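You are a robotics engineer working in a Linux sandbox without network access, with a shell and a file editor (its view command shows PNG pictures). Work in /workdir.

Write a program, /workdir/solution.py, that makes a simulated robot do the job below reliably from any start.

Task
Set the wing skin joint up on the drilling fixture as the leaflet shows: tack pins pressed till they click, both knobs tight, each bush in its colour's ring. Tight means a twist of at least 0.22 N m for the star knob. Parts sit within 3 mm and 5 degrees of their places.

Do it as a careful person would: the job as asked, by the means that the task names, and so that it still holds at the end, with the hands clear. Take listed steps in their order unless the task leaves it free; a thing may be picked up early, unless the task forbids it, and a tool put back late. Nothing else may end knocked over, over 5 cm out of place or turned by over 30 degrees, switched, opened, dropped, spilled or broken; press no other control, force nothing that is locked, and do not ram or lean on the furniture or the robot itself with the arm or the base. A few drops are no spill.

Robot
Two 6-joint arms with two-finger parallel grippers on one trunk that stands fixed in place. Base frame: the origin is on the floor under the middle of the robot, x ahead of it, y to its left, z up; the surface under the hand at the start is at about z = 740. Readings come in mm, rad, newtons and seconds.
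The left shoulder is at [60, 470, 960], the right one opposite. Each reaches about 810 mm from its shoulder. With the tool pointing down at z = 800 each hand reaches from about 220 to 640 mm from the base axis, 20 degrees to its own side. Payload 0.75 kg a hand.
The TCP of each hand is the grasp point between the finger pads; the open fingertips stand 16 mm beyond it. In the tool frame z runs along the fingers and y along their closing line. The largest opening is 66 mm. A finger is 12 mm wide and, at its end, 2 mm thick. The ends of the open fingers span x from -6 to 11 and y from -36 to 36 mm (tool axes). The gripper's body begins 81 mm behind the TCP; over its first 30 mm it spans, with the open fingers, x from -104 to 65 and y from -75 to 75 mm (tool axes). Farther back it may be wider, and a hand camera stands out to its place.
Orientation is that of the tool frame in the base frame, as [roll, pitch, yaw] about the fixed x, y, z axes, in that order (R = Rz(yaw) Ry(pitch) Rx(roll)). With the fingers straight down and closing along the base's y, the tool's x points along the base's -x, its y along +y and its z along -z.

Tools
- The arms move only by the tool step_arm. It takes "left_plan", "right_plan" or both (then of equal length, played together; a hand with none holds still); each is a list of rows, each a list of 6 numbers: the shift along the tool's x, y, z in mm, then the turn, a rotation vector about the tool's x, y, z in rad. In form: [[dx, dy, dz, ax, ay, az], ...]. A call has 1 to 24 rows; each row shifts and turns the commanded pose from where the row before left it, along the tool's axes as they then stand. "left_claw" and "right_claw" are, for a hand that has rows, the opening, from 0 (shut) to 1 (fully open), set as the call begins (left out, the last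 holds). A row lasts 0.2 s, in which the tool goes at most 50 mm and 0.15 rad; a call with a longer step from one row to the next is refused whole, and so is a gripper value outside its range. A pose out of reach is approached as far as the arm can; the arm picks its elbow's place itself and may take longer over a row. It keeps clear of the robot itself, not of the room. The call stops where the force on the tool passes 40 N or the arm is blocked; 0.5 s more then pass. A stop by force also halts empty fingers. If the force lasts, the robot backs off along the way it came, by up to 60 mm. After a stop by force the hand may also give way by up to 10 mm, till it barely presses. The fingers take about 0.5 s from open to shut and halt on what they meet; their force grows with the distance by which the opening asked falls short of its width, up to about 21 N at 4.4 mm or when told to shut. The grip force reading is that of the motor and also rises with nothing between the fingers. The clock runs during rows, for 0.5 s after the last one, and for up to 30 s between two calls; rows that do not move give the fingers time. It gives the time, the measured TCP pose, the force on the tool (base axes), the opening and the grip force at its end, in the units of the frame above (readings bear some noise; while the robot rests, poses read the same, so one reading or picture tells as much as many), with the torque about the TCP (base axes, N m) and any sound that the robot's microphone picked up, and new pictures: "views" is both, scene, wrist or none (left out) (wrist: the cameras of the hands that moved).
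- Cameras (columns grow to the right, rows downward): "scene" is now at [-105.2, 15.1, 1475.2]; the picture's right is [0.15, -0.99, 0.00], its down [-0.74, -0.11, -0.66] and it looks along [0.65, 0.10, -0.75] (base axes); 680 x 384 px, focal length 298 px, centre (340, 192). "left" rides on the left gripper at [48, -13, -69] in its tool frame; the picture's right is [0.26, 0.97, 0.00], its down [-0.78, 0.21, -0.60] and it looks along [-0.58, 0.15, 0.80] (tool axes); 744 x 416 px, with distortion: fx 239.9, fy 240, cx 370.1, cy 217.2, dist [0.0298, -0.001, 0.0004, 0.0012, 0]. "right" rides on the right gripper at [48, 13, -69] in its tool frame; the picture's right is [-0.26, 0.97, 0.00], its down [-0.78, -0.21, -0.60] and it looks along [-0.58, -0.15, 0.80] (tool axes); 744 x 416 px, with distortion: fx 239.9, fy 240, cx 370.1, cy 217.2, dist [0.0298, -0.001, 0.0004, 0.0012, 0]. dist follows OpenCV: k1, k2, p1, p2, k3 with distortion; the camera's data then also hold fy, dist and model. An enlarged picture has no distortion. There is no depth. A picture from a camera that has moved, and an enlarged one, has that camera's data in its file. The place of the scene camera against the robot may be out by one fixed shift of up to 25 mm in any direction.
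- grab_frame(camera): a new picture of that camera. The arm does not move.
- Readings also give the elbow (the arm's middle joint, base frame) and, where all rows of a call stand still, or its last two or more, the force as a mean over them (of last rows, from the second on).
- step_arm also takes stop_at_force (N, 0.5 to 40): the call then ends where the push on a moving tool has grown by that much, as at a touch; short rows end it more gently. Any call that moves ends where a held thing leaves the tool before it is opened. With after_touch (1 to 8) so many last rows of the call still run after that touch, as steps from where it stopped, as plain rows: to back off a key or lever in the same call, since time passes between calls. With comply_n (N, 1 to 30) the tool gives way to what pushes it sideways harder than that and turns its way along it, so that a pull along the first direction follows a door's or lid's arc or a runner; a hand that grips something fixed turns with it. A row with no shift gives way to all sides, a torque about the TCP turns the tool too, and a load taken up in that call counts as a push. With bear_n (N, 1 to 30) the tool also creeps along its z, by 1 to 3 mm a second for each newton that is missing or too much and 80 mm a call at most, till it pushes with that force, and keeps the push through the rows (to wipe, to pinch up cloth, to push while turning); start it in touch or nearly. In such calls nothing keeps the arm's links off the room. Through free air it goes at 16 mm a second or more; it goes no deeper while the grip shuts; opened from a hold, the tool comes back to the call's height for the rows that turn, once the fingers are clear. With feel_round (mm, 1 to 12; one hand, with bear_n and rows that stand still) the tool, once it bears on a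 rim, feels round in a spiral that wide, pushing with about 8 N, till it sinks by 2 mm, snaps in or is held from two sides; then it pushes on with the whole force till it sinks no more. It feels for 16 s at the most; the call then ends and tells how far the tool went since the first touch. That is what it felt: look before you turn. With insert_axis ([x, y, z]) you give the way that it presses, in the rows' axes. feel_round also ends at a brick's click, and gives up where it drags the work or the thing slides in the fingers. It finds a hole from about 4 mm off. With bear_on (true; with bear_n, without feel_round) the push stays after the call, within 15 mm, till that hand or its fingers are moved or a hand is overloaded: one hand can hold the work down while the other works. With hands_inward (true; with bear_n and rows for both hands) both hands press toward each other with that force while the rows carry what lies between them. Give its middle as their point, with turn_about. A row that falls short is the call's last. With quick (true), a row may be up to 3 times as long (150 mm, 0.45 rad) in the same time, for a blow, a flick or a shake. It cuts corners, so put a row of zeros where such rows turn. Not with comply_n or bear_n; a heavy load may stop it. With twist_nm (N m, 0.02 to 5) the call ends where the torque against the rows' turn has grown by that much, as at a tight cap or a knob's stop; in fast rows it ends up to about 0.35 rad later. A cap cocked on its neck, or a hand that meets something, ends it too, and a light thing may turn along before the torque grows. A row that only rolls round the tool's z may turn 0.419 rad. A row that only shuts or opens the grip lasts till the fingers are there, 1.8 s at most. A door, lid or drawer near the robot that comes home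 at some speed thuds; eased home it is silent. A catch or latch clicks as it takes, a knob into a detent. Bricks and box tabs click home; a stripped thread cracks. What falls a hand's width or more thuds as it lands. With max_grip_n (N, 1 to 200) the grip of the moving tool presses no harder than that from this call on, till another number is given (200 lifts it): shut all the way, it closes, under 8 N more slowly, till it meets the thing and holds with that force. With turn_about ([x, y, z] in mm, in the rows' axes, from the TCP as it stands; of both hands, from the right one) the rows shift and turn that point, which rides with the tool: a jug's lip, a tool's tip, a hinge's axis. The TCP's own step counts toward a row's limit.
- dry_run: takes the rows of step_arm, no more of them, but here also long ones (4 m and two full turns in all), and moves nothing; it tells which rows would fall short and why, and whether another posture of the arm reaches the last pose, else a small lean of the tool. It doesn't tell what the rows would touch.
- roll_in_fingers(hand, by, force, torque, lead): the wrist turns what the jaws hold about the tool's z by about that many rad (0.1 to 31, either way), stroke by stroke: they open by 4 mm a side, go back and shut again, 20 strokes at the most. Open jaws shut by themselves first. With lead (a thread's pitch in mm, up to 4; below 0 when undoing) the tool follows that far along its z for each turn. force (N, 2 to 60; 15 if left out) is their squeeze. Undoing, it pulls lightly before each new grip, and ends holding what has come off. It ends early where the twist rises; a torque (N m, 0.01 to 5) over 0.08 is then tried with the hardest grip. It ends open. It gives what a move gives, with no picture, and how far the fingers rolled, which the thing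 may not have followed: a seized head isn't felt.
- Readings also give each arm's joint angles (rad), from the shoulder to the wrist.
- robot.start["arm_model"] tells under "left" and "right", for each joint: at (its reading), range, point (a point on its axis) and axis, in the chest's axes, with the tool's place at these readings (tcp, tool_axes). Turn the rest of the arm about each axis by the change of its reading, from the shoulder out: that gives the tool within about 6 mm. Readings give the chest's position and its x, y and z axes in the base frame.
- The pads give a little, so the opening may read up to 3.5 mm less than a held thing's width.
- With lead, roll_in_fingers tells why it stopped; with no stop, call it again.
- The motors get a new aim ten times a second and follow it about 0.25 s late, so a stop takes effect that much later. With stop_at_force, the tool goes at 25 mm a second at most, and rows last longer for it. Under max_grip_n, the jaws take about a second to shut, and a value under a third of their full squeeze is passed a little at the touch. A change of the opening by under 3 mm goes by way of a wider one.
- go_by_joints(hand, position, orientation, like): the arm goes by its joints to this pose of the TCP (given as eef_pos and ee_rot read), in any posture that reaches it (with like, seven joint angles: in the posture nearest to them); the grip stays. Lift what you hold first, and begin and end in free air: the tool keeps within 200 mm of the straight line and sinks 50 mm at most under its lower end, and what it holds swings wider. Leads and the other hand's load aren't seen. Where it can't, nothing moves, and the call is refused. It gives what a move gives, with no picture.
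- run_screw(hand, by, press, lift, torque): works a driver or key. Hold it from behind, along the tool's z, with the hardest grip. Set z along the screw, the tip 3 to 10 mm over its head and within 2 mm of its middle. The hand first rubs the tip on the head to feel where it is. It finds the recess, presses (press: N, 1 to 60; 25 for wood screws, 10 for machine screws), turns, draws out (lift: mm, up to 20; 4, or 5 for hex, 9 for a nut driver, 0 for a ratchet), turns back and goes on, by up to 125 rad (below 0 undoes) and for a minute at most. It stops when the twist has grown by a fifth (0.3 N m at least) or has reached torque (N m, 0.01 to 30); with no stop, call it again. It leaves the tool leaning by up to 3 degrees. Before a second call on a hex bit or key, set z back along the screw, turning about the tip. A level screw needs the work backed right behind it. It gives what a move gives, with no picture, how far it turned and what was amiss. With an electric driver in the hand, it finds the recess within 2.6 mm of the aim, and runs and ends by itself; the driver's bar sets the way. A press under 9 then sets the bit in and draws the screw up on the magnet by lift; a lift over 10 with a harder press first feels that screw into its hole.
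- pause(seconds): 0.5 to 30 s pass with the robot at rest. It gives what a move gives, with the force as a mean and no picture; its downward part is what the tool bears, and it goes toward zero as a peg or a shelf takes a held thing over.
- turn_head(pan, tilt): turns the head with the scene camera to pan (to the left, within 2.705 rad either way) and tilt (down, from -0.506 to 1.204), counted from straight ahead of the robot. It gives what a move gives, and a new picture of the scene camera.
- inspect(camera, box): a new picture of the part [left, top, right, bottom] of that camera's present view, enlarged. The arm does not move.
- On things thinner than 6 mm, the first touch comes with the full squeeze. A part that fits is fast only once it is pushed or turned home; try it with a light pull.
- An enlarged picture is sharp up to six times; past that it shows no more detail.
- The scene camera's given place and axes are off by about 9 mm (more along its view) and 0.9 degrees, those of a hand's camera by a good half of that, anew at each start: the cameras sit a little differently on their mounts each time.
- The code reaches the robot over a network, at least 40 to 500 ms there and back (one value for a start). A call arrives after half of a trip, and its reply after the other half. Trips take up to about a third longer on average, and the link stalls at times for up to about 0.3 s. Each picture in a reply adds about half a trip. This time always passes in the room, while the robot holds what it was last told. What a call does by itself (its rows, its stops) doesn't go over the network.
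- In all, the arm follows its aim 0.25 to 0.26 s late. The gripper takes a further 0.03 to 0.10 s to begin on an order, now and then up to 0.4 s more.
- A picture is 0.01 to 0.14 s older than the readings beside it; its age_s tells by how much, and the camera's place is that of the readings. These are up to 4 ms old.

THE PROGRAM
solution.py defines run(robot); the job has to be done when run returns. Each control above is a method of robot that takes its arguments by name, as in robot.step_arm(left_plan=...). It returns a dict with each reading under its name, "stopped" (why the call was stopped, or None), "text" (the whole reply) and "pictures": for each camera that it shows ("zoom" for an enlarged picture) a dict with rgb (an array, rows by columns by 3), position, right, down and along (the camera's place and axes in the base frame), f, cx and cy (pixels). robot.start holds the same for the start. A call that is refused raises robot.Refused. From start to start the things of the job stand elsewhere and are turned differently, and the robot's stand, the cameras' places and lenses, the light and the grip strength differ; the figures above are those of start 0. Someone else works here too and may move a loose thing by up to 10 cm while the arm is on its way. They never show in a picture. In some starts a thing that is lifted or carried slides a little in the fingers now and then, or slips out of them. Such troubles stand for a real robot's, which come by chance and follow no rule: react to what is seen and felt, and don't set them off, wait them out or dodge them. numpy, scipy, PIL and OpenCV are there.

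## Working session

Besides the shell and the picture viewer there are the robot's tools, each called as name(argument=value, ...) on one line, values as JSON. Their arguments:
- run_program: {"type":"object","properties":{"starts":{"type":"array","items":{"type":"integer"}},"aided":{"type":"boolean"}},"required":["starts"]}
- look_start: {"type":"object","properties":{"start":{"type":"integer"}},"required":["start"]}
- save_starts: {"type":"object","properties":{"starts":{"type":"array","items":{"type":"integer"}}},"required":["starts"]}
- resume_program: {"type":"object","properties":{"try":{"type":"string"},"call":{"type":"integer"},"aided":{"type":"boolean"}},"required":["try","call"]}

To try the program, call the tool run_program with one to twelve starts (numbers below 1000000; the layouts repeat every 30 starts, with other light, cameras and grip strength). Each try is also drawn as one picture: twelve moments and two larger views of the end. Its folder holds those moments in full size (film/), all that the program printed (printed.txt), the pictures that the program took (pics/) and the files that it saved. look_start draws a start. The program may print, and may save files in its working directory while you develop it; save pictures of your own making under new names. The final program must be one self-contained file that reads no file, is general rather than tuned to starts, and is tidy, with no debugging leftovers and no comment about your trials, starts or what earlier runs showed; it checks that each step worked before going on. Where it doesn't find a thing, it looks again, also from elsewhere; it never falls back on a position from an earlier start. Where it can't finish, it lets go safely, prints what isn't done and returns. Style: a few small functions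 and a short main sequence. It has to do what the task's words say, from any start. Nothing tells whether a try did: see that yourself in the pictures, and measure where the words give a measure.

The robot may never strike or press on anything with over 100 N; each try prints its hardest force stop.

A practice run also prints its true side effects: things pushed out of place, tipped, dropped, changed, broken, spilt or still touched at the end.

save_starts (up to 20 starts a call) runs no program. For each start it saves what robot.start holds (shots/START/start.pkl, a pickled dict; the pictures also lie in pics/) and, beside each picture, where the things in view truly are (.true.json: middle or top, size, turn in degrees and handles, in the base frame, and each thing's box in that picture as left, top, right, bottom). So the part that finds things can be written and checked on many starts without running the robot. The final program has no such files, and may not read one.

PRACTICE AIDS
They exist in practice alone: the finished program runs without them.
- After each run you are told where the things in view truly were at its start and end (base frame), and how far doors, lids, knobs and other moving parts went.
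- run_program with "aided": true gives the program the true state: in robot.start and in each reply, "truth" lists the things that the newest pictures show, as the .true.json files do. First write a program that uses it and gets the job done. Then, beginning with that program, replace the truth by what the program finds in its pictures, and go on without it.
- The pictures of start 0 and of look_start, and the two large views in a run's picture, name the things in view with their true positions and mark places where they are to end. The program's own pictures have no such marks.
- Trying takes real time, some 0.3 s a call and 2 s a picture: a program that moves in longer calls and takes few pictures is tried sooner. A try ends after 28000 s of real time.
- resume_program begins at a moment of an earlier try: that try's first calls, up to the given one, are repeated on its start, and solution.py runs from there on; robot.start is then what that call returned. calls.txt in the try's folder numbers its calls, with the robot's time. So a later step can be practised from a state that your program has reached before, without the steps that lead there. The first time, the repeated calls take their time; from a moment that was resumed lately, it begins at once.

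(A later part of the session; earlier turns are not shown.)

```bash
cd /workdir; ls runs | tail -20; wc -l src/*.py; head -c 9000 runs/037_start8/out.txt
```

```text
030_start13
031_start10
031_start12
031_start13
031_start16
032_start10
033_start12
034_start0
034_start1
034_start10
034_start2
035_start10
036_start10
036_start3
036_start4
036_start5
037_start3
037_start6
037_start7
037_start8
    73 src/a_base.py
    61 src/b_parts.py
   141 src/b_solid.py
   249 src/c_fit.py
    42 src/d_kin.py
    22 src/e0.py
    31 src/e1.py
    33 src/e2.py
    26 src/e3.py
   210 src/e_arm.py
   162 src/f_survey.py
   175 src/g_cell.py
   182 src/h_plan.py
   348 src/i_skills.py
   209 src/j_main.py
    18 src/log.py
   108 src/z_dev.py
  2090 total
   1      1     1    anchor [ 0.4 -0.7 -0.2] F [0.3, -0.1, 0.4] -> [-0.8, 0.6, 1.5]
   5     12     7 look ('finger 0.48/37 ('finger 0.40/28 |x| 1.0
   7     14    10 look ('finger 0.47/36 ('finger 0.18/14 |x| 1.7
   8     16    11    anchor [0.5 0.3 0. ] F [0.3, -0.3, -0.6] -> [1.4, 4.7, 3.2]
  12     25    17 look ('finger 0.91/60 ('finger 0.93/68 |x| 1.9
  14     27    20 look ('finger 0.87/68 ('finger 0.97/74 |x| 1.1
  18     28    27 find fixture 0.51 (array([439.7,  88. , 761.4]), array([0., 0., 1.]))
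  18     28    28 find jig 0.87 (array([ 446.8, -132.4,  750. ]), array([0., 0., 1.]))
  18     28    28 find stringer 0.87 (array([291.1, 121.4, 745.3]), array([0., 0., 1.]))
  18     28    29 find board 0.96 (array([268.8, 420.4, 747.6]), array([0., 0., 1.]))
  18     28    30 find skin 0.95 (array([517.8, 587.5, 745.1]), array([0., 0., 1.]))
  18     28    32 find skin 0.95 (array([486.6, 373. , 745.1]), array([0., 0., 1.]))
  18     28    33 find block 0.89 (array([ 457.9, -289.8,  767.4]), array([0., 0., 1.]))
  18     28    34 find leaflet 0.76 (array([745.8, 114.4, 870. ]), array([0., 0., 1.]))
  18     28    35 find pin 0.60 (array([ 363.3, -313.2,  786.8]), array([-0.01, -0.  ,  1.  ]))
  18     28    35 find pin 0.63 (array([ 364.2, -263.2,  786.8]), array([-0.01,  0.  ,  1.  ]))
  18     28    35 find pin 0.62 (array([ 410.4, -264.1,  787. ]), array([-0.02,  0.01,  1.  ]))
  18     28    36 find pin 0.53 (array([ 409.3, -313.9,  786.8]), array([-0.01, -0.01,  1.  ]))
  18     28    38 find knob 0.78 (array([ 280.6, -356.6,  755.4]), array([0., 0., 1.]))
  18     28    39 find knob 0.59 (array([291.9, 573. , 755.4]), array([0., 0., 1.]))
  18     28    40 find spacer 0.75 (array([ 587.9, -208.2,  752. ]), array([0., 0., 1.]))
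  18     28    41 find spacer 0.76 (array([ 652.1, -357.7,  752. ]), array([0., 0., 1.]))
  18     28    42 find blue 0.87 (array([ 402.1, -374. ,  770.7]), array([0., 0., 1.]))
  18     28    43 find blue 0.57 (array([ 712.3, -237.9,  770.7]), array([0., 0., 1.]))
  18     28    43 find yellow 0.67 (array([ 623.4, -296. ,  770.7]), array([0., 0., 1.]))
  18     28    44 find yellow 0.69 (array([568.7,  22.6, 770.7]), array([0., 0., 1.]))
  18     28    45 find white 0.61 (array([ 683.5, -131.1,  770.7]), array([0., 0., 1.]))
  18     28    46 find white 0.88 (array([ 271.3, -423.4,  770.7]), array([0., 0., 1.]))
  21     51    56 look fixture 0.88/420 jig 0.84/197 stringer 0.98/132 skin 0.98/48 |x| 1.3
  24     59    62 look fixture 0.89/444 stringer 0.96/134 board 0.96/25 skin 0.90/80 skin 0.99/113 |x| 1.1
  27     69    69 look fixture 0.85/311 jig 0.93/374 |x| 0.6
  30     78    75 look fixture 0.93/460 stringer 1.00/14 skin 1.00/10 skin 1.00/75 |x| 1.3
  36     99    91 look fixture 0.88/448 jig 0.98/40 stringer 0.97/168 skin 0.74/62 |x| 1.6
  39    108    98 look fixture 0.90/444 jig 0.93/185 stringer 0.99/170 |x| 3.6
  42    119   106 look fixture 0.85/295 skin 1.00/61 skin 0.89/198 |x| 1.4
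  46    132   114 look fixture 0.90/475 jig 0.96/161 |x| 2.1
  49    148   136 ==== board [267. 421. 740.] -> [452.  97. 752.] cost 0.8 ('left', np.float64(1.0), np.float64(66.0))
  53    165   146 look board 0.99/271 |x| 1.6
  53    165   146 examined 0.99 [267. 421. 748.] [0. 0. 1.]
  53    165   146 settle palm off 4.44 miss [ -4.4  -0.7 -12. ] [-6. 12. -3.]
  54    170   148 settle palm off 1.05 miss [ 0.4  1.  -0.5] [-4.  6. -3.]
  57    176   151 pick width 0.0 miss [ 2.272 -0.006  1.082 -0.011  0.005  0.001]
  57    176   151 !! the fingers missed the board
  66    193   164 check jig 0.87 [-0.1  0.3  0. ]
  66    193   164 check stringer 0.94 [0.1 0.3 0. ]
  66    193   164 check board 0.96 [0.  0.1 0. ]
  66    193   164 check skin 0.94 [0.1 0.4 0. ]
  66    193   164 check skin 0.92 [-0.   0.4  0. ]
  66    193   164 check block 0.98 [-0.1  0.3  0. ]
  66    193   165 check leaflet 0.76 [-0.1  0.3  0. ]
  66    193   165 check pin 0.59 [-0.4  0.6 -0.1]
  66    193   165 check pin 0.65 [ 0.1  0.  -0. ]
  66    193   165 check pin 0.60 [ 0.1  0.2 -0. ]
  66    193   165 check pin 0.54 [-0.3  0.5 -0.1]
  66    193   165 check knob 0.82 [-0.1  0.3  0. ]
  66    193   165 check knob 0.66 [-0.2  0.3  0. ]
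  66    193   165 check spacer 0.77 [-0.1  0.2  0. ]
  66    193   166 check spacer 0.78 [-0.1  0.3  0. ]
  66    193   166 check blue 0.86 [-0.1  0.5  0. ]
  66    193   166 check blue 0.56 [0.  0.2 0. ]
  66    193   166 check yellow 0.66 [-0.2  0.3  0. ]
  66    193   166 check yellow 0.75 [-0.4  0.2  0. ]
  66    193   166 check white 0.60 [0.  0.2 0. ]
  66    193   166 check white 0.87 [0.  0.2 0. ]
  66    193   167 ==== board [267. 421. 740.] -> [452.  97. 752.] cost 1.6 ('left', np.float64(1.0), np.float64(66.0))
  70    207   175 look board 0.99/270 |x| 2.5
  70    207   175 examined 0.99 [267. 421. 748.] [0. 0. 1.]
  70    207   175 settle palm off 3.46 miss [ -2.9  -1.9 -13.2] [-4.  2.  2.]
  71    212   178 settle palm off 1.17 miss [-0.7 -1.  -0.4] [-3.  0.  1.]
  74    217   182 pick width 0.0 miss [ 0.366 -1.332  0.989 -0.008  0.005  0.001]
  74    217   182 !! the fingers missed the board
  83    237   196 check jig 0.87 [-0.1 -0.3  0. ]
  83    237   196 check stringer 0.98 [-0.  -0.2  0. ]
  83    237   196 check board 0.96 [0.  0.2 0. ]
  83    237   196 check skin 0.94 [-0.  -0.3  0. ]
  83    237   196 check skin 0.92 [-0.  -0.3  0. ]
  83    237   197 check block 0.98 [-0.2 -0.3  0. ]
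  83    237   197 check leaflet 0.76 [-0.1 -0.3  0. ]
  83    237   197 check pin 0.58 [-0.6  0.1 -0.1]
  83    237   197 check pin 0.65 [ 0.  -0.4 -0. ]
  83    237   197 check pin 0.60 [-0.1 -0.3 -0. ]
  83    237   197 check pin 0.54 [-0.5  0.  -0.1]
  83    237   197 check knob 0.83 [-0.1 -0.3  0. ]
  83    237   197 check knob 0.66 [ 0.  -0.2  0. ]
  83    237   197 check spacer 0.77 [-0.1 -0.3  0. ]
  83    237   198 check spacer 0.77 [-0.2 -0.3  0. ]
  83    237   198 check blue 0.86 [-0.1 -0.3  0. ]
  83    237   198 check blue 0.57 [-0.1 -0.3  0. ]
  83    237   198 check yellow 0.66 [-0.2 -0.3  0. ]
  83    237   198 check yellow 0.76 [-0.1 -0.3  0. ]
  83    237   198 check white 0.60 [-0.1 -0.3  0. ]
  83    237   198 check white 0.87 [-0.1 -0.3  0. ]
  83    237   199 ==== board [267. 421. 740.] -> [452.  97. 752.] cost 2.8 ('left', np.float64(15.0), np.float64(66.0))
  87    250   207 look board 1.00/273 |x| 1.3
  87    250   207 examined 1.00 [267. 422. 748.] [0. 0. 1.]
  87    250   207 settle palm off 1.98 miss [ -1.7   1.  -13. ] [-10.   3.  -1.]
  88    255   209 settle palm off 0.66 miss [-0.6 -0.3 -0.1] [-8.  2. -9.]
  91    261   212 pick width 0.0 miss [ 1.147 -0.128  0.28  -0.012 -0.    -0.002]
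  91    261   212 !! the fingers missed the board
 100    279   225 check jig 0.86 [-0.1  0.5  0. ]
 100    279   225 check stringer 0.94 [-0.1  0.5  0. ]
 100    279   225 check board 0.96 [0.  0.1 0. ]
 100    279   225 check skin 0.94 [0.1 0.6 0. ]
 100    279   225 check skin 0.93 [0.1 0.6 0. ]
 100    279   226 check block 0.98 [-0.1  0.5  0. ]
 100    279   226 check leaflet 0.76 [0.1 0.5 0. ]
 100    279   226 check pin 0.57 [-0.3  0.6 -0.1]
 100    279   226 check pin 0.66 [ 0.2  0.3 -0.1]
 100    279   226 check pin 0.61 [ 0.2  0.4 -0.1]
 100    279   226 check pin 0.54 [-0.4  0.6 -0.1]
 100    279   226 check knob 0.82 [-0.1  0.5  0. ]
 100    279   226 check knob 0.66 [-0.   0.6  0. ]
 100    279   227 check spacer 0.77 [-0.1  0.5  0. ]
 100    279   227 check spacer 0.77 [-0.3  0.5  0. ]
 100    279   227 check blue 0.86 [-0.1  0.4  0. ]
 100    279   227 check blue 0.55 [-0.   0.5  0. ]
 100    279   227 check yellow 0.67 [-0.2  0.6  0. ]
 100    279   227 check yellow 0.67 [0.2 0.5 0. ]
 100    279   227 check white 0.61 [-0.1  0.5  0. ]
 100    279   227 check white 0.87 [-0.1  0.5  0. ]
 100    279   228 ==== board [267. 422. 740.] -> [452.  97. 752.] cost 3.2 ('left', np.float64(15.0), np.float64(66.0))
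 104    294   237 look board 0.99/273 |x| 1.8
 104    294   237 examined 0.99 [267. 421. 748.] [0. 0. 1.]
 104    294   237 settle palm off 1.62 miss [ -1.3  -1.  -13.6] [0. 3. 2.]
 105    299   239 settle palm off 0.16 miss [-0.1 -0.1  0.1] [ 3.  3. -1.]
 108    304   242 pick width 0.1 miss [ 1.287 -0.654  0.746 -0.006 -0.004  0.004]
 108    304   242 !! the fingers missed the board
 117    325   259 check jig 0.86 [ 0.1 -0.3  0. ]
 117    325   259 check stringer 0.93 [ 0.1 -0.1  0. ]
 117    325   259 check board 0.97 [-1.1 -0.1  0. ]
 117    325   259 check skin 0.94 [ 0.4 -0.1  0. ]
 117    325   259 check skin 0.93 [ 0.2 -0.1  0. ]
 117    325   259 check block 0.98 [-0.  -0.2  0. ]
 117    325   260 check leaflet 0.76 [ 0.1 -0.2  0. ]
 117    325   260 check pin 0.57 [-0.5  0.2 -0.1]
 117    325   260 check pin 0.66 [ 0.1 -0.2  0. ]
 117    325   260 check pin 0.61 [ 0.  -0.2  0. ]
 117    325   260 check pin 0.54 [-0.3  0.1 -0. ]
 117    325   260 check knob 0.82 [-0.  -0.2  0. ]
 117    325   260 check knob 0.66 [0.3 0.  0. ]
 117    325   260 check spac
```

```bash
cd /workdir; cat src/a_base.py src/b_solid.py src/b_parts.py
```

```text
"""Sets the wing skin joint up on the drilling fixture.

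Every part has a solid model whose edges are fitted to the pictures. The fits tell where the
parts lie, how they sit in the fingers and where the hands truly are. Units: mm, rad, N.
"""
import contextlib
import functools
import itertools
import operator

import cv2
import numpy as np
from scipy.ndimage import gaussian_filter1d, maximum_filter1d
from scipy.spatial import ConvexHull
from scipy.spatial.transform import Rotation

cv2.setNumThreads(1)
norm, inv, leading = np.linalg.norm, np.linalg.inv, operator.itemgetter(0)
UP = np.array([0., 0., 1.])
TABLE = 740.
BENCH = np.array([230., 630.])


class Trouble(Exception):
    """A step did not work."""


# ---------------------------------------------------------------- poses

def turn(vector):
    return cv2.Rodrigues(np.array(vector, float))[0]


def turn_of(matrix):
    return Rotation.from_matrix(matrix).as_rotvec()


def pose(place=(0, 0, 0), axes=np.eye(3)):
    out = np.eye(4)
    out[:3, :3], out[:3, 3] = axes, place
    return out


def flat(x, y, z, yaw=0.):
    return pose((x, y, z), turn(UP * yaw))


def apply(frame, points):
    return np.asarray(points) @ frame[:3, :3].T + frame[:3, 3]


def shifted(frame, by):
    return pose(frame[:3, 3] + by, frame[:3, :3])


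def nudged(frame, twist):
    """The frame shifted and turned about its own origin, along the base's axes."""
    return pose(frame[:3, 3] + twist[:3], turn(twist[3:]) @ frame[:3, :3])


def gap(start, end):
    """The twist that nudges one frame onto another."""
    return np.r_[end[:3, 3] - start[:3, 3], turn_of(end[:3, :3] @ start[:3, :3].T)]


def yaw_of(frame):
    return np.arctan2(frame[1, 0], frame[0, 0])


def unit(vectors):
    return vectors / (norm(vectors, axis=-1, keepdims=True) + 1e-12)


# ---------------------------------------------------------------- solid models

COLOURS = dict(wood=(215, 170, 125), plate=(76, 83, 96), steel=(144, 141, 137), alu=(168, 166, 168),
               green=(144, 167, 86), red=(157, 46, 33), brown=(145, 94, 66), blue=(71, 100, 192),
               yellow=(250, 212, 59), white=(255, 253, 250), brass=(165, 120, 36), copper=(165, 75, 28),
               black=(55, 55, 57), grey=(100, 102, 106), hole=(50, 35, 28), paper=(215, 212, 198))


class Hull:
    """A convex solid."""

    def __init__(self, points, colour, edges=True):
        self.points = np.array(points, float)
        self.colour, self.has_edges = colour, edges
        hull = ConvexHull(self.points)
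        self.planes = np.unique(hull.equations.round(6), axis=0)
        self.middle = self.points.mean(0)
        self.reach = norm(self.points - self.middle, axis=1).max()
        self.lines = [self.points[list(set(hull.simplices[i]) & set(hull.simplices[j]))]
                      for i in range(len(hull.simplices)) for j in hull.neighbors[i]
                      if i < j and hull.equations[i, :3] @ hull.equations[j, :3] < .9]

    def edges(self, eye, step):
        return [along_line(a, b, step) for a, b in self.lines]

    def hit(self, eye, rays):
        """Distance along each ray to the surface, and the normal's upward part there."""
        slope = rays @ self.planes[:, :3].T + 1e-12
        far = -(self.planes[:, :3] @ eye + self.planes[:, 3]) / slope
        entry = np.where(slope < 0, far, -np.inf)
        near = entry.max(1)
        inside = (near <= np.where(slope > 0, far, np.inf).min(1)) & (near > 0)
        return np.where(inside, near, np.inf), self.planes[entry.argmax(1), :3]


class Rod:
    """An upright cylinder; with no height it is a painted ring or a hole's mouth."""

    def __init__(self, x, y, radius, low, high, colour, edges='tsb'):
        self.xy, self.radius, self.low, self.high = np.array([x, y], float), radius, low, high
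        self.colour, self.has_edges, self.lines = colour, edges, []
        self.middle = np.r_[x, y, (low + high) / 2]
        self.reach = np.hypot(radius, (high - low) / 2)
        self.points = np.array([(x + radius * np.cos(a), y + radius * np.sin(a), z)
                                for a in np.arange(16) * np.pi / 8 for z in (low, high)])

    def edges(self, eye, step):
        angle = np.linspace(0, 2 * np.pi, int(np.clip(8 * self.radius / step, 10, 60)), endpoint=False)
        out = np.c_[np.cos(angle), np.sin(angle), 0 * angle]
        found = [(np.r_[self.xy, z] + self.radius * out, np.cross(UP, out))
                 for z, key in ((self.high, 't'), (self.low, 'b')) if key in self.has_edges]
        dx, dy = eye[:2] - self.xy
        if 's' in self.has_edges and np.hypot(dx, dy) > 1.2 * self.radius:
            for side in (-1, 1):
                a = np.arctan2(dy, dx) + side * np.arccos(self.radius / np.hypot(dx, dy))
                xy = self.xy + self.radius * np.array([np.cos(a), np.sin(a)])
                found.append(along_line(np.r_[xy, self.low], np.r_[xy, self.high], step * .7))
        return found

    def hit(self, eye, rays):
        off = eye[:2] - self.xy
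        a, b = (rays[:, :2] ** 2).sum(1) + 1e-12, rays[:, :2] @ off
        square = b * b - a * (off @ off - self.radius ** 2)
        root = np.sqrt(np.abs(square))
        caps = np.sort((np.array([self.low, self.high]) - eye[2]) / (rays[:, 2:] + 1e-12), axis=1)
        wall = (-b - root) / a
        near = np.maximum(wall, caps[:, 0])
        inside = (square > 0) & (near <= np.minimum((root - b) / a, caps[:, 1])) & (near > 0)
        radial = np.c_[(off + rays[:, :2] * wall[:, None]) / self.radius, 0 * a]
        return np.where(inside, near, np.inf), np.where((wall > caps[:, 0])[:, None], radial, -np.sign(rays[:, 2:]) * UP)


def along_line(a, b, step):
    count = int(norm(b - a) / step + .4)
    share = (np.arange(count)[:, None] + .5) / max(count, 1)
    return a + share * (b - a), np.tile(unit(b - a), (count, 1))


def box(x, y, length, width, low, high, colour, edges=True):
    corners = itertools.product((x - length / 2, x + length / 2), (y - width / 2, y + width / 2), (low, high))
    return Hull(list(corners), colour, edges)


def disc(x, y, radius, z, colour='hole', layer=2):
    return Rod(x, y, radius, z - .05, z + .02 * layer, colour, 't')


class Body:
    """A rigid thing made of solids. Its frame is given in its parent's, if it has one."""

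    def __init__(self, kind, frame=np.eye(4), parent=None):
        self.kind, self.local, self.parent = kind, frame, parent
        self.handle, self.width = GRIPS.get(kind, (None, None))

    @property
    def solids(self):
        return MODELS.get(self.kind, [])

    @property
    def frame(self):
        return self.parent.frame @ self.local if self.parent else self.local

    @frame.setter
    def frame(self, value):
        self.local = inv(self.parent.frame) @ value if self.parent else value

    @property
    def place(self):
        return self.frame[:3, 3]

    @property
    def middle(self):
        return apply(self.frame, outline_of(self.kind, 12).mean(0))

    @property
    def upright(self):
        return self.frame[2, 2] > .85

    def attach(self, parent):
        frame, self.parent = self.frame, parent
        self.frame = frame

    def rides_on(self, other):
        return self is other or bool(self.parent and self.parent.rides_on(other))

    def girth(self, grasp):
        """How wide it is between the jaws of a hand at a frame in its own."""
        along = abs(grasp[2, 1])
        return np.ptp(outline_of(self.kind, 12)[:, 2]) if along > .9 else self.width / np.sqrt(1 - along ** 2)

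    def outline(self, step=12):
        return apply(self.frame, outline_of(self.kind, step))


@functools.lru_cache(None)
def outline_of(kind, step):
    """Points all along the edges of a model."""
    return np.concatenate([solid.points for solid in MODELS[kind]]
                          + [along_line(a, b, step)[0] for solid in MODELS[kind] for a, b in solid.lines])


SIDES = (-1, 1)
CORNERS = list(itertools.product(SIDES, SIDES))
RINGS = [(-50, 16, 'yellow'), (50, -16, 'yellow'), (50, 16, 'blue'), (-50, -16, 'blue'),
         (0, 16, 'white'), (0, -16, 'white')]
LONG = dict(board=85, skin=100, stringer=155, jig=155)
BUSHES = ('blue', 'yellow', 'white')
GRIPS = dict(board=((0, 0, 10), 50), skin=((0, 12, 13), 4), stringer=((0, 0, 13), 4), jig=((0, 0, 8.5), 58),
             pin=((0, 0, 40), 12.8), spacer=((0, 0, 13), 22), knob=((0, 0, 20.5), 37),
             **{colour: ((0, 0, 38), 20) for colour in BUSHES})
BLOCK_HOLES = list(itertools.product((-92, -46, 0, 46, 92), (-25, 25)))


def fixture_model():
    solids = [Hull([(x * (185 - a), y * (85 - b), z) for x, y in CORNERS for a, b in ((0, 10), (10, 0), (3, 3))
                    for z in (0, 11.8)], 'plate')]
    for x in SIDES:
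        solids += [box(100 * x, 0, 30, 160, 11.8, 28, 'steel'), box(155 * x, 0, 40, 58, 11.8, 31.7, 'steel'),
                   Rod(155 * x, 0, 3.9, 31.7, 88, 'steel', 's')]
    for x, y in CORNERS:
        solids += [disc(100 * x, 21 * y, 3.2, 28), Rod(100 * x, 58 * y, 3, 28, 37.5, 'steel', 's'),
                   box(72.5 * x, 30 * y, 25, 8, 11.8, 22, 'steel'), Rod(166 * x, 66 * y, 5.3, 12, 16, 'steel', '')]
    return solids


def knob_model():
    lobe = [(0, 0)] + [(side * a, r) for a, r in ((.07, 19.8), (.26, 17.2), (np.pi / 6, 14.6)) for side in SIDES]
    return [Hull([(r * np.cos(a + k * np.pi / 3), r * np.sin(a + k * np.pi / 3), z) for a, r in lobe for z in (11.4, 26)],
                 'black') for k in range(6)] + [Rod(0, 0, 10.8, 0, 11.4, 'steel', 'sb'), disc(0, 0, 4.5, 26), disc(0, 0, 3.4, 0)]


def finger_model(side):
    tip = itertools.product((-2.2, 7.9), (0, 1.37 * side), (16,))
    middle = itertools.product((-18.45, 16.85), (4.4 * side, 22.2 * side), (-30,))
    root = [(x, y * side, z) for x, z in ((-18, -29), (18.5, -29), (26, -41), (-24, -55), (28, -50), (-22, -85), (19, -85))
            for y in (2.5, 27)]
    return [Hull([*tip, *middle], 'black'), Hull(root, 'black', False)]


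MODELS = {
    'fixture': fixture_model(),
    'board': [box(0, 0, 168.6, 49.3, 0, 15.2, 'brown')],
    'skin': [box(0, 0, 250, 74.8, 0, 3.6, 'alu'), box(0, 12, 160, 3.9, 3.6, 23.5, 'alu')]
            + [disc(100 * x, y, 3.4, 3.6) for x in SIDES for y in (20, -17)],
    'stringer': [box(0, 0, 344, 58.2, 0, 3.7, 'green'), box(0, 0, 250, 3.8, 3.7, 23.4, 'green')]
                + [disc(100 * x, 21 * y, 3.4, 3.7) for x, y in CORNERS] + [disc(155 * x, 0, 4.4, 3.7) for x in SIDES],
    'jig': [box(0, 0, 150, 58, 0, 12, 'red'), box(0, 0, 344, 22, 0, 12, 'red')] + [disc(155 * x, 0, 4.4, 12) for x in SIDES]
           + [disc(x, y, 12.4, 12, colour, 1) for x, y, colour in RINGS] + [disc(x, y, 6.8, 12) for x, y, _ in RINGS],
    'block': [box(0, 0, 228, 92, 0, 32, 'grey')] + [disc(x, y, 7.1, 32) for x, y in BLOCK_HOLES],
    'pin': [Rod(0, 0, 6.35, 17.7, 51, 'copper'), Rod(0, 0, 3.1, 51, 59.5, 'steel', 'st'), Rod(0, 0, 2.8, 1, 18, 'steel', 'sb')],
    'spacer': [Rod(0, 0, 11, 0, 24, 'brass'), disc(0, 0, 4.4, 24), disc(0, 0, 4.4, 0)],
    'knob': knob_model(),
    'leaflet': [Hull([(x, y + z * .52, z) for x in (-213, 213) for y in (0, 4) for z in (low, low + 52)], 'paper')
                for low in range(0, 260, 52)],
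    'palm': [box(0, 0, 50, 150, -115, -81, 'black', False), box(50, 0, 30, 56, -111, -62, 'black', False),
             box(-62, 0, 84, 50, -150, -81, 'black', False), box(0, 0, 64, 64, -230, -110, 'black', False)],
    'link': [box(0, 0, 76, 76, -30, 330, 'black', False)],
    **{('finger', side): finger_model(side) for side in SIDES},
    **{colour: [Rod(0, 0, 10, 29, 42, colour), Rod(0, 0, 6, 0, 29, 'steel', 's'), disc(0, 0, 3.3, 42)] for colour in BUSHES},
}
```

```bash
cd /workdir; ls runs/037_start8 runs/037_start8/dbg | head -70; cat src/i_skills.py
```

```text
runs/037_start8:
calls.txt
dbg
film
film.png
log.pkl
out.txt
pics
printed.txt
solution.py
state0049_0.pkl
state0049_19.pkl

runs/037_start8/dbg:
0005.jpg
0007.jpg
0012.jpg
0014.jpg
0021.jpg
0021.pkl
0024.jpg
0024.pkl
0027.jpg
0027.pkl
0030.jpg
0030.pkl
0036.jpg
0036.pkl
0039.jpg
0039.pkl
0042.jpg
0042.pkl
0046.jpg
0046.pkl
0053.jpg
0053.pkl
0070.jpg
0070.pkl
0087.jpg
0087.pkl
0104.jpg
0104.pkl
0121.jpg
0121.pkl
0139.jpg
0139.pkl
0156.jpg
0156.pkl
0173.jpg
0173.pkl


# ---------------------------------------------------------------- taking and setting down

ROLL = .32
STUD_STEP = 72  # a bar that is pushed down past this step on the studs may hang by one end and wedge


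def focus(body, frame):
    """Points that a picture has to take in to show a part at a frame, and what is next to it."""
    reach, top = LONG.get(body.kind, 0) + 15, outline_of(body.kind, 12)[:, 2].max() + 18
    return np.r_[around(apply(frame, UP * 15), 48), apply(frame, [(-reach, 0, 0), (reach, 0, 0), (0, 0, top)])]


def rivals(cell, part, views):
    """Other frames that a small part may have: the one that a new search finds, and standing on the bench."""
    cell.things.remove(part)
    found = search_for(cell, part.kind, views, True)[1]
    cell.things.append(part)
    return [Body(part.kind, flat(*part.middle[:2], TABLE))] * (part.kind != 'pin') + [found] * bool(found)


def examine(cell, arm, part):
    """Measures the part below the hand. If it fits badly, it may have been moved, have tumbled, or lean on something."""
    small, upright = part.kind in TUMBLES, part.upright
    fit = cell.look(arm, focus(part, part.frame), [part], {part: resting(part, 1.5, 5 if small else 1)}, not (small and upright))
    enough = .6 if upright else .8
    for seed in (1, 2):
        if fit.support(part) < enough:
            fit = fit.again(seed, {part: resting(part, 3, 10 if small else 2)})
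    if small and fit.support(part) < enough:
        for rival, seed in itertools.product(rivals(cell, part, fit.views[:1]), (0, 1)):
            fit = fit.again(seed, {part: resting(rival, 3, 5)}, max(.04, 1.05 - fit.merit), rival.frame)
        note(f'rival now {fit.support(part):.2f} {part.middle.round()} {part.frame[:3, 2].round(2)}')  #dev
    for seed in range(3, 24 if small else 9):
        if fit.support(part) < enough:
            leaning = loose((3, 3, 2), 15 if small else 4, pivot=part.middle - part.place)
            fit = fit.again(seed, {part: leaning}, max(.2, 1.25 - fit.merit))
    note(f'examined {fit.support(part):.2f} {part.middle.round()} {part.frame[:3, 2].round(2)}')  #dev
    if fit.support(part) < .5:
        fit.undo()
        raise Trouble(f'the {part.kind} is not where it was')
    arm.learn(fit)
    if part.upright != upright:
        raise Trouble(f'the {part.kind} is not as it seemed')


def take_hold(cell, part, seat):
    """Closes the hand that can best bring a part to a seat on it; tells which arm that is."""
    for _ in range(3):
        cost, arm, grasp, opening = plan(cell, part, seat)
        note(f'==== {seat.kind} {part.place.round()} -> {seat.frame[:3, 3].round()} cost {cost:.1f} {arm and (arm.name, np.degrees(np.arccos(-grasp[2, 2] * .9999)).round(), opening)}')  #dev
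        if cost == np.inf:
            raise Trouble(f'the {part.kind} is out of reach')
        park(cell, cell.arms[arm.side > 0])
        planned = part.frame @ grasp
        above = part.outline()[:, 2].max() - planned[2, 3] + 22
        arm.travel(shifted(planned, UP * (above + 10)), opening)
        examine(cell, arm, part)
        hand = part.frame @ grasp
        if norm(gap(planned, hand) / np.repeat((20, .35), 3)) < 1:
            if strain(arm, hand) < np.inf or plan(cell, part, seat)[0] == np.inf:
                break
    arm.settle(arm.hand, shifted(hand, UP * above), 1.3)
    if arm.slide(hand[2, 3] - arm.hand.place[2]) > 4:
        raise Trouble(f'the fingers met something above the {part.kind}')
    arm.grip(0)
    note(f'pick width {arm.width} miss {gap(arm.hand.frame, hand).round(3)}')  #dev
    if not arm.grips(part):
        raise Trouble(f'the fingers missed the {part.kind}')
    part.attach(arm.hand)
    arm.held = part
    part.local = shifted(part.local, (0, -(part.local @ grasp)[1, 3], 0))
    return arm


def in_hand(arm, shift, pitch):
    """The prior of the held part: the jaws fix it across, but it may sit higher, or turned between them."""
    prior = loose((shift, .5, shift), (1.5, pitch, 1.5), arm.hand.frame[:3, :3], apply(arm.hand.frame, PINCH) - arm.held.place)
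    return np.c_[prior, loose(0, (0, 0, pitch * 1.5 * (arm.held.kind == 'knob')), arm.held.frame[:3, :3])]


def surroundings(cell, seat):
    """The things around a seat that tell where it is, with the prior of its support if that can be pushed about."""
    if seat.support in (None, cell.things[0]):
        return [cell.things[0]] + cell.placed, {}
    return [seat.support, cell.things[0]] + cell.placed, {seat.support: resting(seat.support, 2, .3)}


def sight(cell, arm, seat):
    """Measures how the held part stands to its seat. It may have slid in the fingers, or swung round between them."""
    part, (near, free), before = arm.held, surroundings(cell, seat), arm.held.local
    fit = cell.look(arm, focus(part, shifted(part.frame, -UP * 12)), [part] + near, {part: in_hand(arm, 1.2, 2), **free}, True)
    for seed, (shift, pitch) in enumerate(((4, 4), (8, 3), (4, 10), (8, 3), (9, 14), (8, 3), (9, 14))):
        if fit.support(part) < (.8 if part.kind in LONG else .68):
            fit = fit.again(seed, {part: in_hand(arm, shift, pitch)})
            note(f'again {fit.support(part)}')  #dev
    for swing in np.outer(np.arange(1, 6) * .3, SIDES).flat:
        if fit.support(part) < .45 and part.kind not in LONG:
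            swung = pose(PINCH, about('y', swing)) @ pose(-PINCH) @ before
            fit = fit.again(0, {part: in_hand(arm, 4, 8)}, start=swung)
            note(f'swing {swing:.1f} {fit.support(part)}')  #dev
    if fit.support(part) < .45:
        fit.undo()
        part.local = before
        if seat.support:
            raise Trouble(f'the {part.kind} is not seen in the fingers')
        return
    arm.learn(fit)
    note(f'in hand {gap(before, part.local).round(3)} hand {gap(fit.first[arm.hand], arm.hand.frame).round(3)}')  #dev
    if norm(part.local[:3, 2] - before[:3, 2]) > .4:
        raise Trouble(f'the {part.kind} has swung round in the fingers')


def aim(cell, arm, seat):
    """The seat's frame, turned as suits the arm best."""
    cost, frame, _ = seat_site(cell, arm.held, seat, 5).best(arm, inv(arm.held.local), (6,))
    if cost == np.inf:
        raise Trouble(f'the {seat.kind} cannot be set down as it sits in the fingers')
    return inv(seat.frame) @ shifted(frame, -UP * 5)


def misses(part, goal):
    """How far the two ends of a part are from their places."""
    ends = np.outer(SIDES, (LONG.get(part.kind, 0), 0, 0))
    return apply(part.frame, ends) - apply(goal, ends)


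def heights(part, goal):
    return misses(part, goal)[:, 2]


def catch_studs(cell, arm, seat, goal):
    """Rolled about its length, a bar wedges on a stud's tip, so its other end still bears while that feels for its stud."""
    arm.slide(seat.entry - heights(arm.held, goal).mean() - 8)
    for _ in range(3):
        arm.feel(8, 3)
        sight(cell, arm, seat)
        report(arm, goal, 'felt')  #dev
        if np.abs(misses(arm.held, goal)[:, :2]).max() > 5 or np.ptp(heights(arm.held, goal)) > 16:
            break
        if heights(arm.held, goal).max() < seat.entry - 3.2:
            return True
    return False


def level(arm, goal, lift):
    """Takes the roll out of a held bar."""
    for share in (1 / 3, 1 / 2, 1):
        roll = turn_of((inv(goal) @ arm.held.frame)[:3, :3]) * (share, 0, 0)
        way = arm.way_to(arm.held, shifted(arm.held.frame @ pose(axes=turn(-roll)), UP * lift))
        arm.move([nudged(arm.command, way * (k + 1) / 6) for k in range(6)])


def push_home(cell, arm, seat, goal):
    """Lowers the held part, working it in where it is held up; tells whether it got to its seat."""
    part, cell.heard = arm.held, ''
    clicks = part.kind == 'pin' and seat.support.kind == 'fixture'
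    for tries in range(16 if part.kind == 'stringer' else 5):
        left = heights(part, goal)
        may_wedge = part.kind == 'stringer' and left.max() + seat.local[2, 3] > STUD_STEP - 3
        if may_wedge or tries and part.kind in ('stringer', 'jig', 'spacer') and left.max() < seat.entry - 6:
            arm.shake(turn(UP * (tries - 1) * .4) @ goal[:3, 1], -min(3.5 + tries / 2, 8))
        elif tries:
            arm.feel(8 + min(tries, 4), 4 if left.mean() > seat.entry - 6 else 2)
        if not may_wedge and (not tries or heights(part, goal).mean() > 7):
            arm.slide(-heights(part, goal).mean() - 9)
        if 'snap' in cell.heard:
            return True
        if part.kind in LONG or seat.support is not cell.things[0] or abs(heights(part, goal).mean()) > 3:
            sight(cell, arm, seat)
        report(arm, goal, f'pushed {tries}')  #dev
        if heights(part, goal).max() < 3 and not clicks:
            return True
        if norm(misses(part, goal)[:, :2], axis=1).max() > 5:
            break
    return False


def insert(cell, arm, seat):
    """Brings the held part over its seat and works it in."""
    part, spin = arm.held, aim(cell, arm, seat)
    on_studs = part.kind in ('stringer', 'jig') and seat.support
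    roll = ROLL * np.sign((seat.frame @ spin)[0, 1]) if on_studs else 0
    rolled = spin @ pose(axes=turn((roll, 0, 0)))
    arm.travel(shifted(seat.frame @ rolled, UP * (seat.entry + 15)) @ inv(part.local))
    for _ in range(5):
        sight(cell, arm, seat)
        goal = seat.frame @ spin
        arm.settle(part, shifted(seat.frame @ rolled, UP * (seat.entry + 6)), 1.2 if seat.support else 4)
        if not seat.support:
            arm.slide(-heights(part, goal).mean() - 9)
            return
        caught = not on_studs or catch_studs(cell, arm, seat, goal)
        if on_studs:
            level(arm, goal, -3 if caught else 8)
        if caught and push_home(cell, arm, seat, goal):
            return
        if arm.slide(max(seat.entry + 14 - heights(part, goal).min(), 8), 24) > 8:
            break
    raise Trouble(f'the {part.kind} does not go in')


def nearest_spin(part, seat):
    return min((seat.frame @ spin for spin in spins(TURNS[part.kind] if part.kind in LONG else 72)),
               key=lambda frame: norm(gap(frame, part.frame)[3:]))


def seated(part, seat):
    miss = misses(part, nearest_spin(part, seat))
    return part.upright and norm(miss[:, :2], axis=1).max() < 3.2 and np.abs(miss[:, 2]).max() < 2.6


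def release(cell, arm, seat):
    """Lets go, draws the hand up and looks whether the part has stayed in its seat."""
    part, arm.held, (near, free) = arm.held, None, surroundings(cell, seat)
    part.attach(None)
    arm.move([arm.poised(.4)] * 2)
    arm.grip(arm.width + 9)
    part.frame = nearest_spin(part, seat)
    arm.slide(part.outline()[:, 2].max() - arm.hand.place[2] + 32, 40)
    prior = loose(1.5, 1 if part.kind in LONG else 3) if seat.support else resting(part, 3, 3)
    fit = cell.look(arm, focus(part, part.frame), [part] + near, {part: prior, **free}, from_head=bool(seat.support))
    for seed in (1, 2):
        if fit.support(part) < .55:
            fit = fit.again(seed)
    note(f'released {part.kind} {fit.support(part):.2f} off {gap(fit.first[part], part.frame).round(3)}')  #dev
    arm.learn(fit)
    if not seat.support:
        return
    if 'snap' not in cell.heard and not (fit.support(part) > .35 and seated(part, seat)):
        raise Trouble(f'the {part.kind} has not stayed in its seat')
    part.frame = nearest_spin(part, seat)


def carry(cell, part, seat):
    arm = take_hold(cell, part, seat)
    if arm.slide(30, 22) > 12:
        raise Trouble(f'the {part.kind} does not come up')
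    insert(cell, arm, seat)
    release(cell, arm, seat)


def drawn(jig, far):
    """The jig's frame when it is drawn along its length toward the robot."""
    return shifted(jig.frame, -far * np.sign(jig.frame[0, 0]) * jig.frame[:3, 0])


def draw_out(cell, jig):
    """Draws the jig along the bench by one of its arms, till the fingers have room at its middle."""
    start = jig.frame
    for goal in [drawn(jig, far) for far in range(50, 140, 15)]:
        jig.frame = goal
        if taking(cell, jig) < EASY:
            break
    jig.frame, seat = start, Seat('jig', None, goal, 0)
    jig.handle, jig.width = (-98, 0, 8.5), 22
    try:
        arm = take_hold(cell, jig, seat)
        way = arm.way_to(jig, shifted(jig.frame, goal[:3, 3] - start[:3, 3]))
        arm.move([nudged(arm.poised(.5), way * share) for share in np.linspace(0, 1, 20)])
        release(cell, arm, Seat('jig', None, flat(*jig.place[:2], start[2, 3], yaw_of(jig.frame)), 0))
    finally:
        jig.handle, jig.width = GRIPS['jig']
    return True


# ---------------------------------------------------------------- the knobs

HALF_PITCH = .625
THREAD = 7.
TWIST = .44  # as read at the wrist, whose own friction takes up to 0.2 of it


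def over_knob(arm, knob):
    """The most upright frame in which the hand can grasp a knob and give it half a turn, and how much that leans."""
    x, y, _ = knob.place - arm.shoulder
    for lean in np.arange(0, .3, .02):
        hand = pose(knob.place + UP * 21, hand_axes(np.arctan2(y, x), lean)) @ pose(-PINCH * UP)
        if arm.headroom(hand, 597) > 15:
            return lean, hand @ flat(0, 0, 0, (yaw_of(hand) - yaw_of(knob.frame)) % (np.pi / 3) - 2 * np.pi / 3)
    return np.inf, None


def knob_height(cell, arm, knob, seat):
    """Measures how far a knob on its stud is above the jig."""
    others = [thing for thing in [cell.things[0]] + cell.placed if thing is not knob]
    fit = cell.look(arm, focus(knob, knob.frame), [knob] + others, {knob: loose((.4, .4, 1.5), (.5, .5, 18))}, from_head=True)
    for seed in range(1, 5):
        if fit.support(knob) < .55:
            fit = fit.again(seed)
    if fit.support(knob) < .45:
        fit.undo()
        raise Trouble('the knob is not seen on its stud')
    arm.learn(fit)
    note(f'@ knob {(knob.place - seat.frame[:3, 3] + UP * 7).round(1)} {fit.support(knob):.2f} hand {(apply(arm.hand.frame, PINCH * UP) - knob.place).round(1)}')  #dev
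    return knob.place[2] - seat.frame[2, 3] + THREAD


def wind_up(arm):
    """Turns on by small steps; tells whether the wrist has come to bear the twist that it takes."""
    most = 0
    for _ in range(10):
        arm.roll(.025, 2)
        note(f'twist {arm.twisting:.2f} w {arm.width}')  #dev
        most = max(most, arm.twisting)
        if most > TWIST + .08:
            break
    return most > TWIST


def stroke(arm, knob, slowly):
    """Gives the knob half a turn at most; tells whether it turned, is tight, or slipped in the fingers."""
    arm.grip(0)
    first, place = arm.joints(arm.reading)[5], arm.hand.place
    stopped = arm.roll(np.pi, 72 if slowly else 23, twist_nm=.25)
    tight = stopped and wind_up(arm)
    turned = (arm.joints(arm.reading)[5] - first + 1) % (2 * np.pi) - 1
    square = arm.grips(knob) and norm((arm.hand.place - place)[:2]) < 9
    note(f'@ stroke {slowly} turned {turned:.2f} w {arm.width} moved {(arm.hand.place - place).round(1)} M {arm.twisting:.2f} {bool(stopped)}')  #dev
    arm.grip(58)
    knob.frame = knob.frame @ flat(0, 0, -HALF_PITCH * turned / np.pi, -turned)
    arm.roll(-turned if stopped else -np.pi)
    return 'tight' if square and tight else 'turned' if square and not stopped else 'slipped'


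def tighten(cell, knob, seat):
    """Runs a knob down until it is seen to sit on the jig and has withstood the full twist."""
    arm = min(cell.arms, key=lambda arm: over_knob(arm, knob)[0])
    if over_knob(arm, knob)[1] is None:
        raise Trouble('the knob cannot be turned')
    park(cell, cell.arms[arm.side > 0])
    note(f'==== tighten lean {over_knob(arm, knob)[0]}')  #dev
    arm.travel(shifted(over_knob(arm, knob)[1], UP * 26), 58)
    height = knob_height(cell, arm, knob, seat)
    for _ in range(9):
        hand = over_knob(arm, knob)[1]
        arm.settle(arm.hand, shifted(hand, UP * 14), 1.3)
        arm.slide(hand[2, 3] - arm.hand.place[2])
        for count in range(5):
            outcome = stroke(arm, knob, slowly=height - count * HALF_PITCH < 1.5)
            if outcome != 'turned':
                break
        arm.slide(22, 30)
        height = knob_height(cell, arm, knob, seat)
        if outcome == 'tight' and height < 1.3:
            return
    raise Trouble('the knob does not get tight')
```

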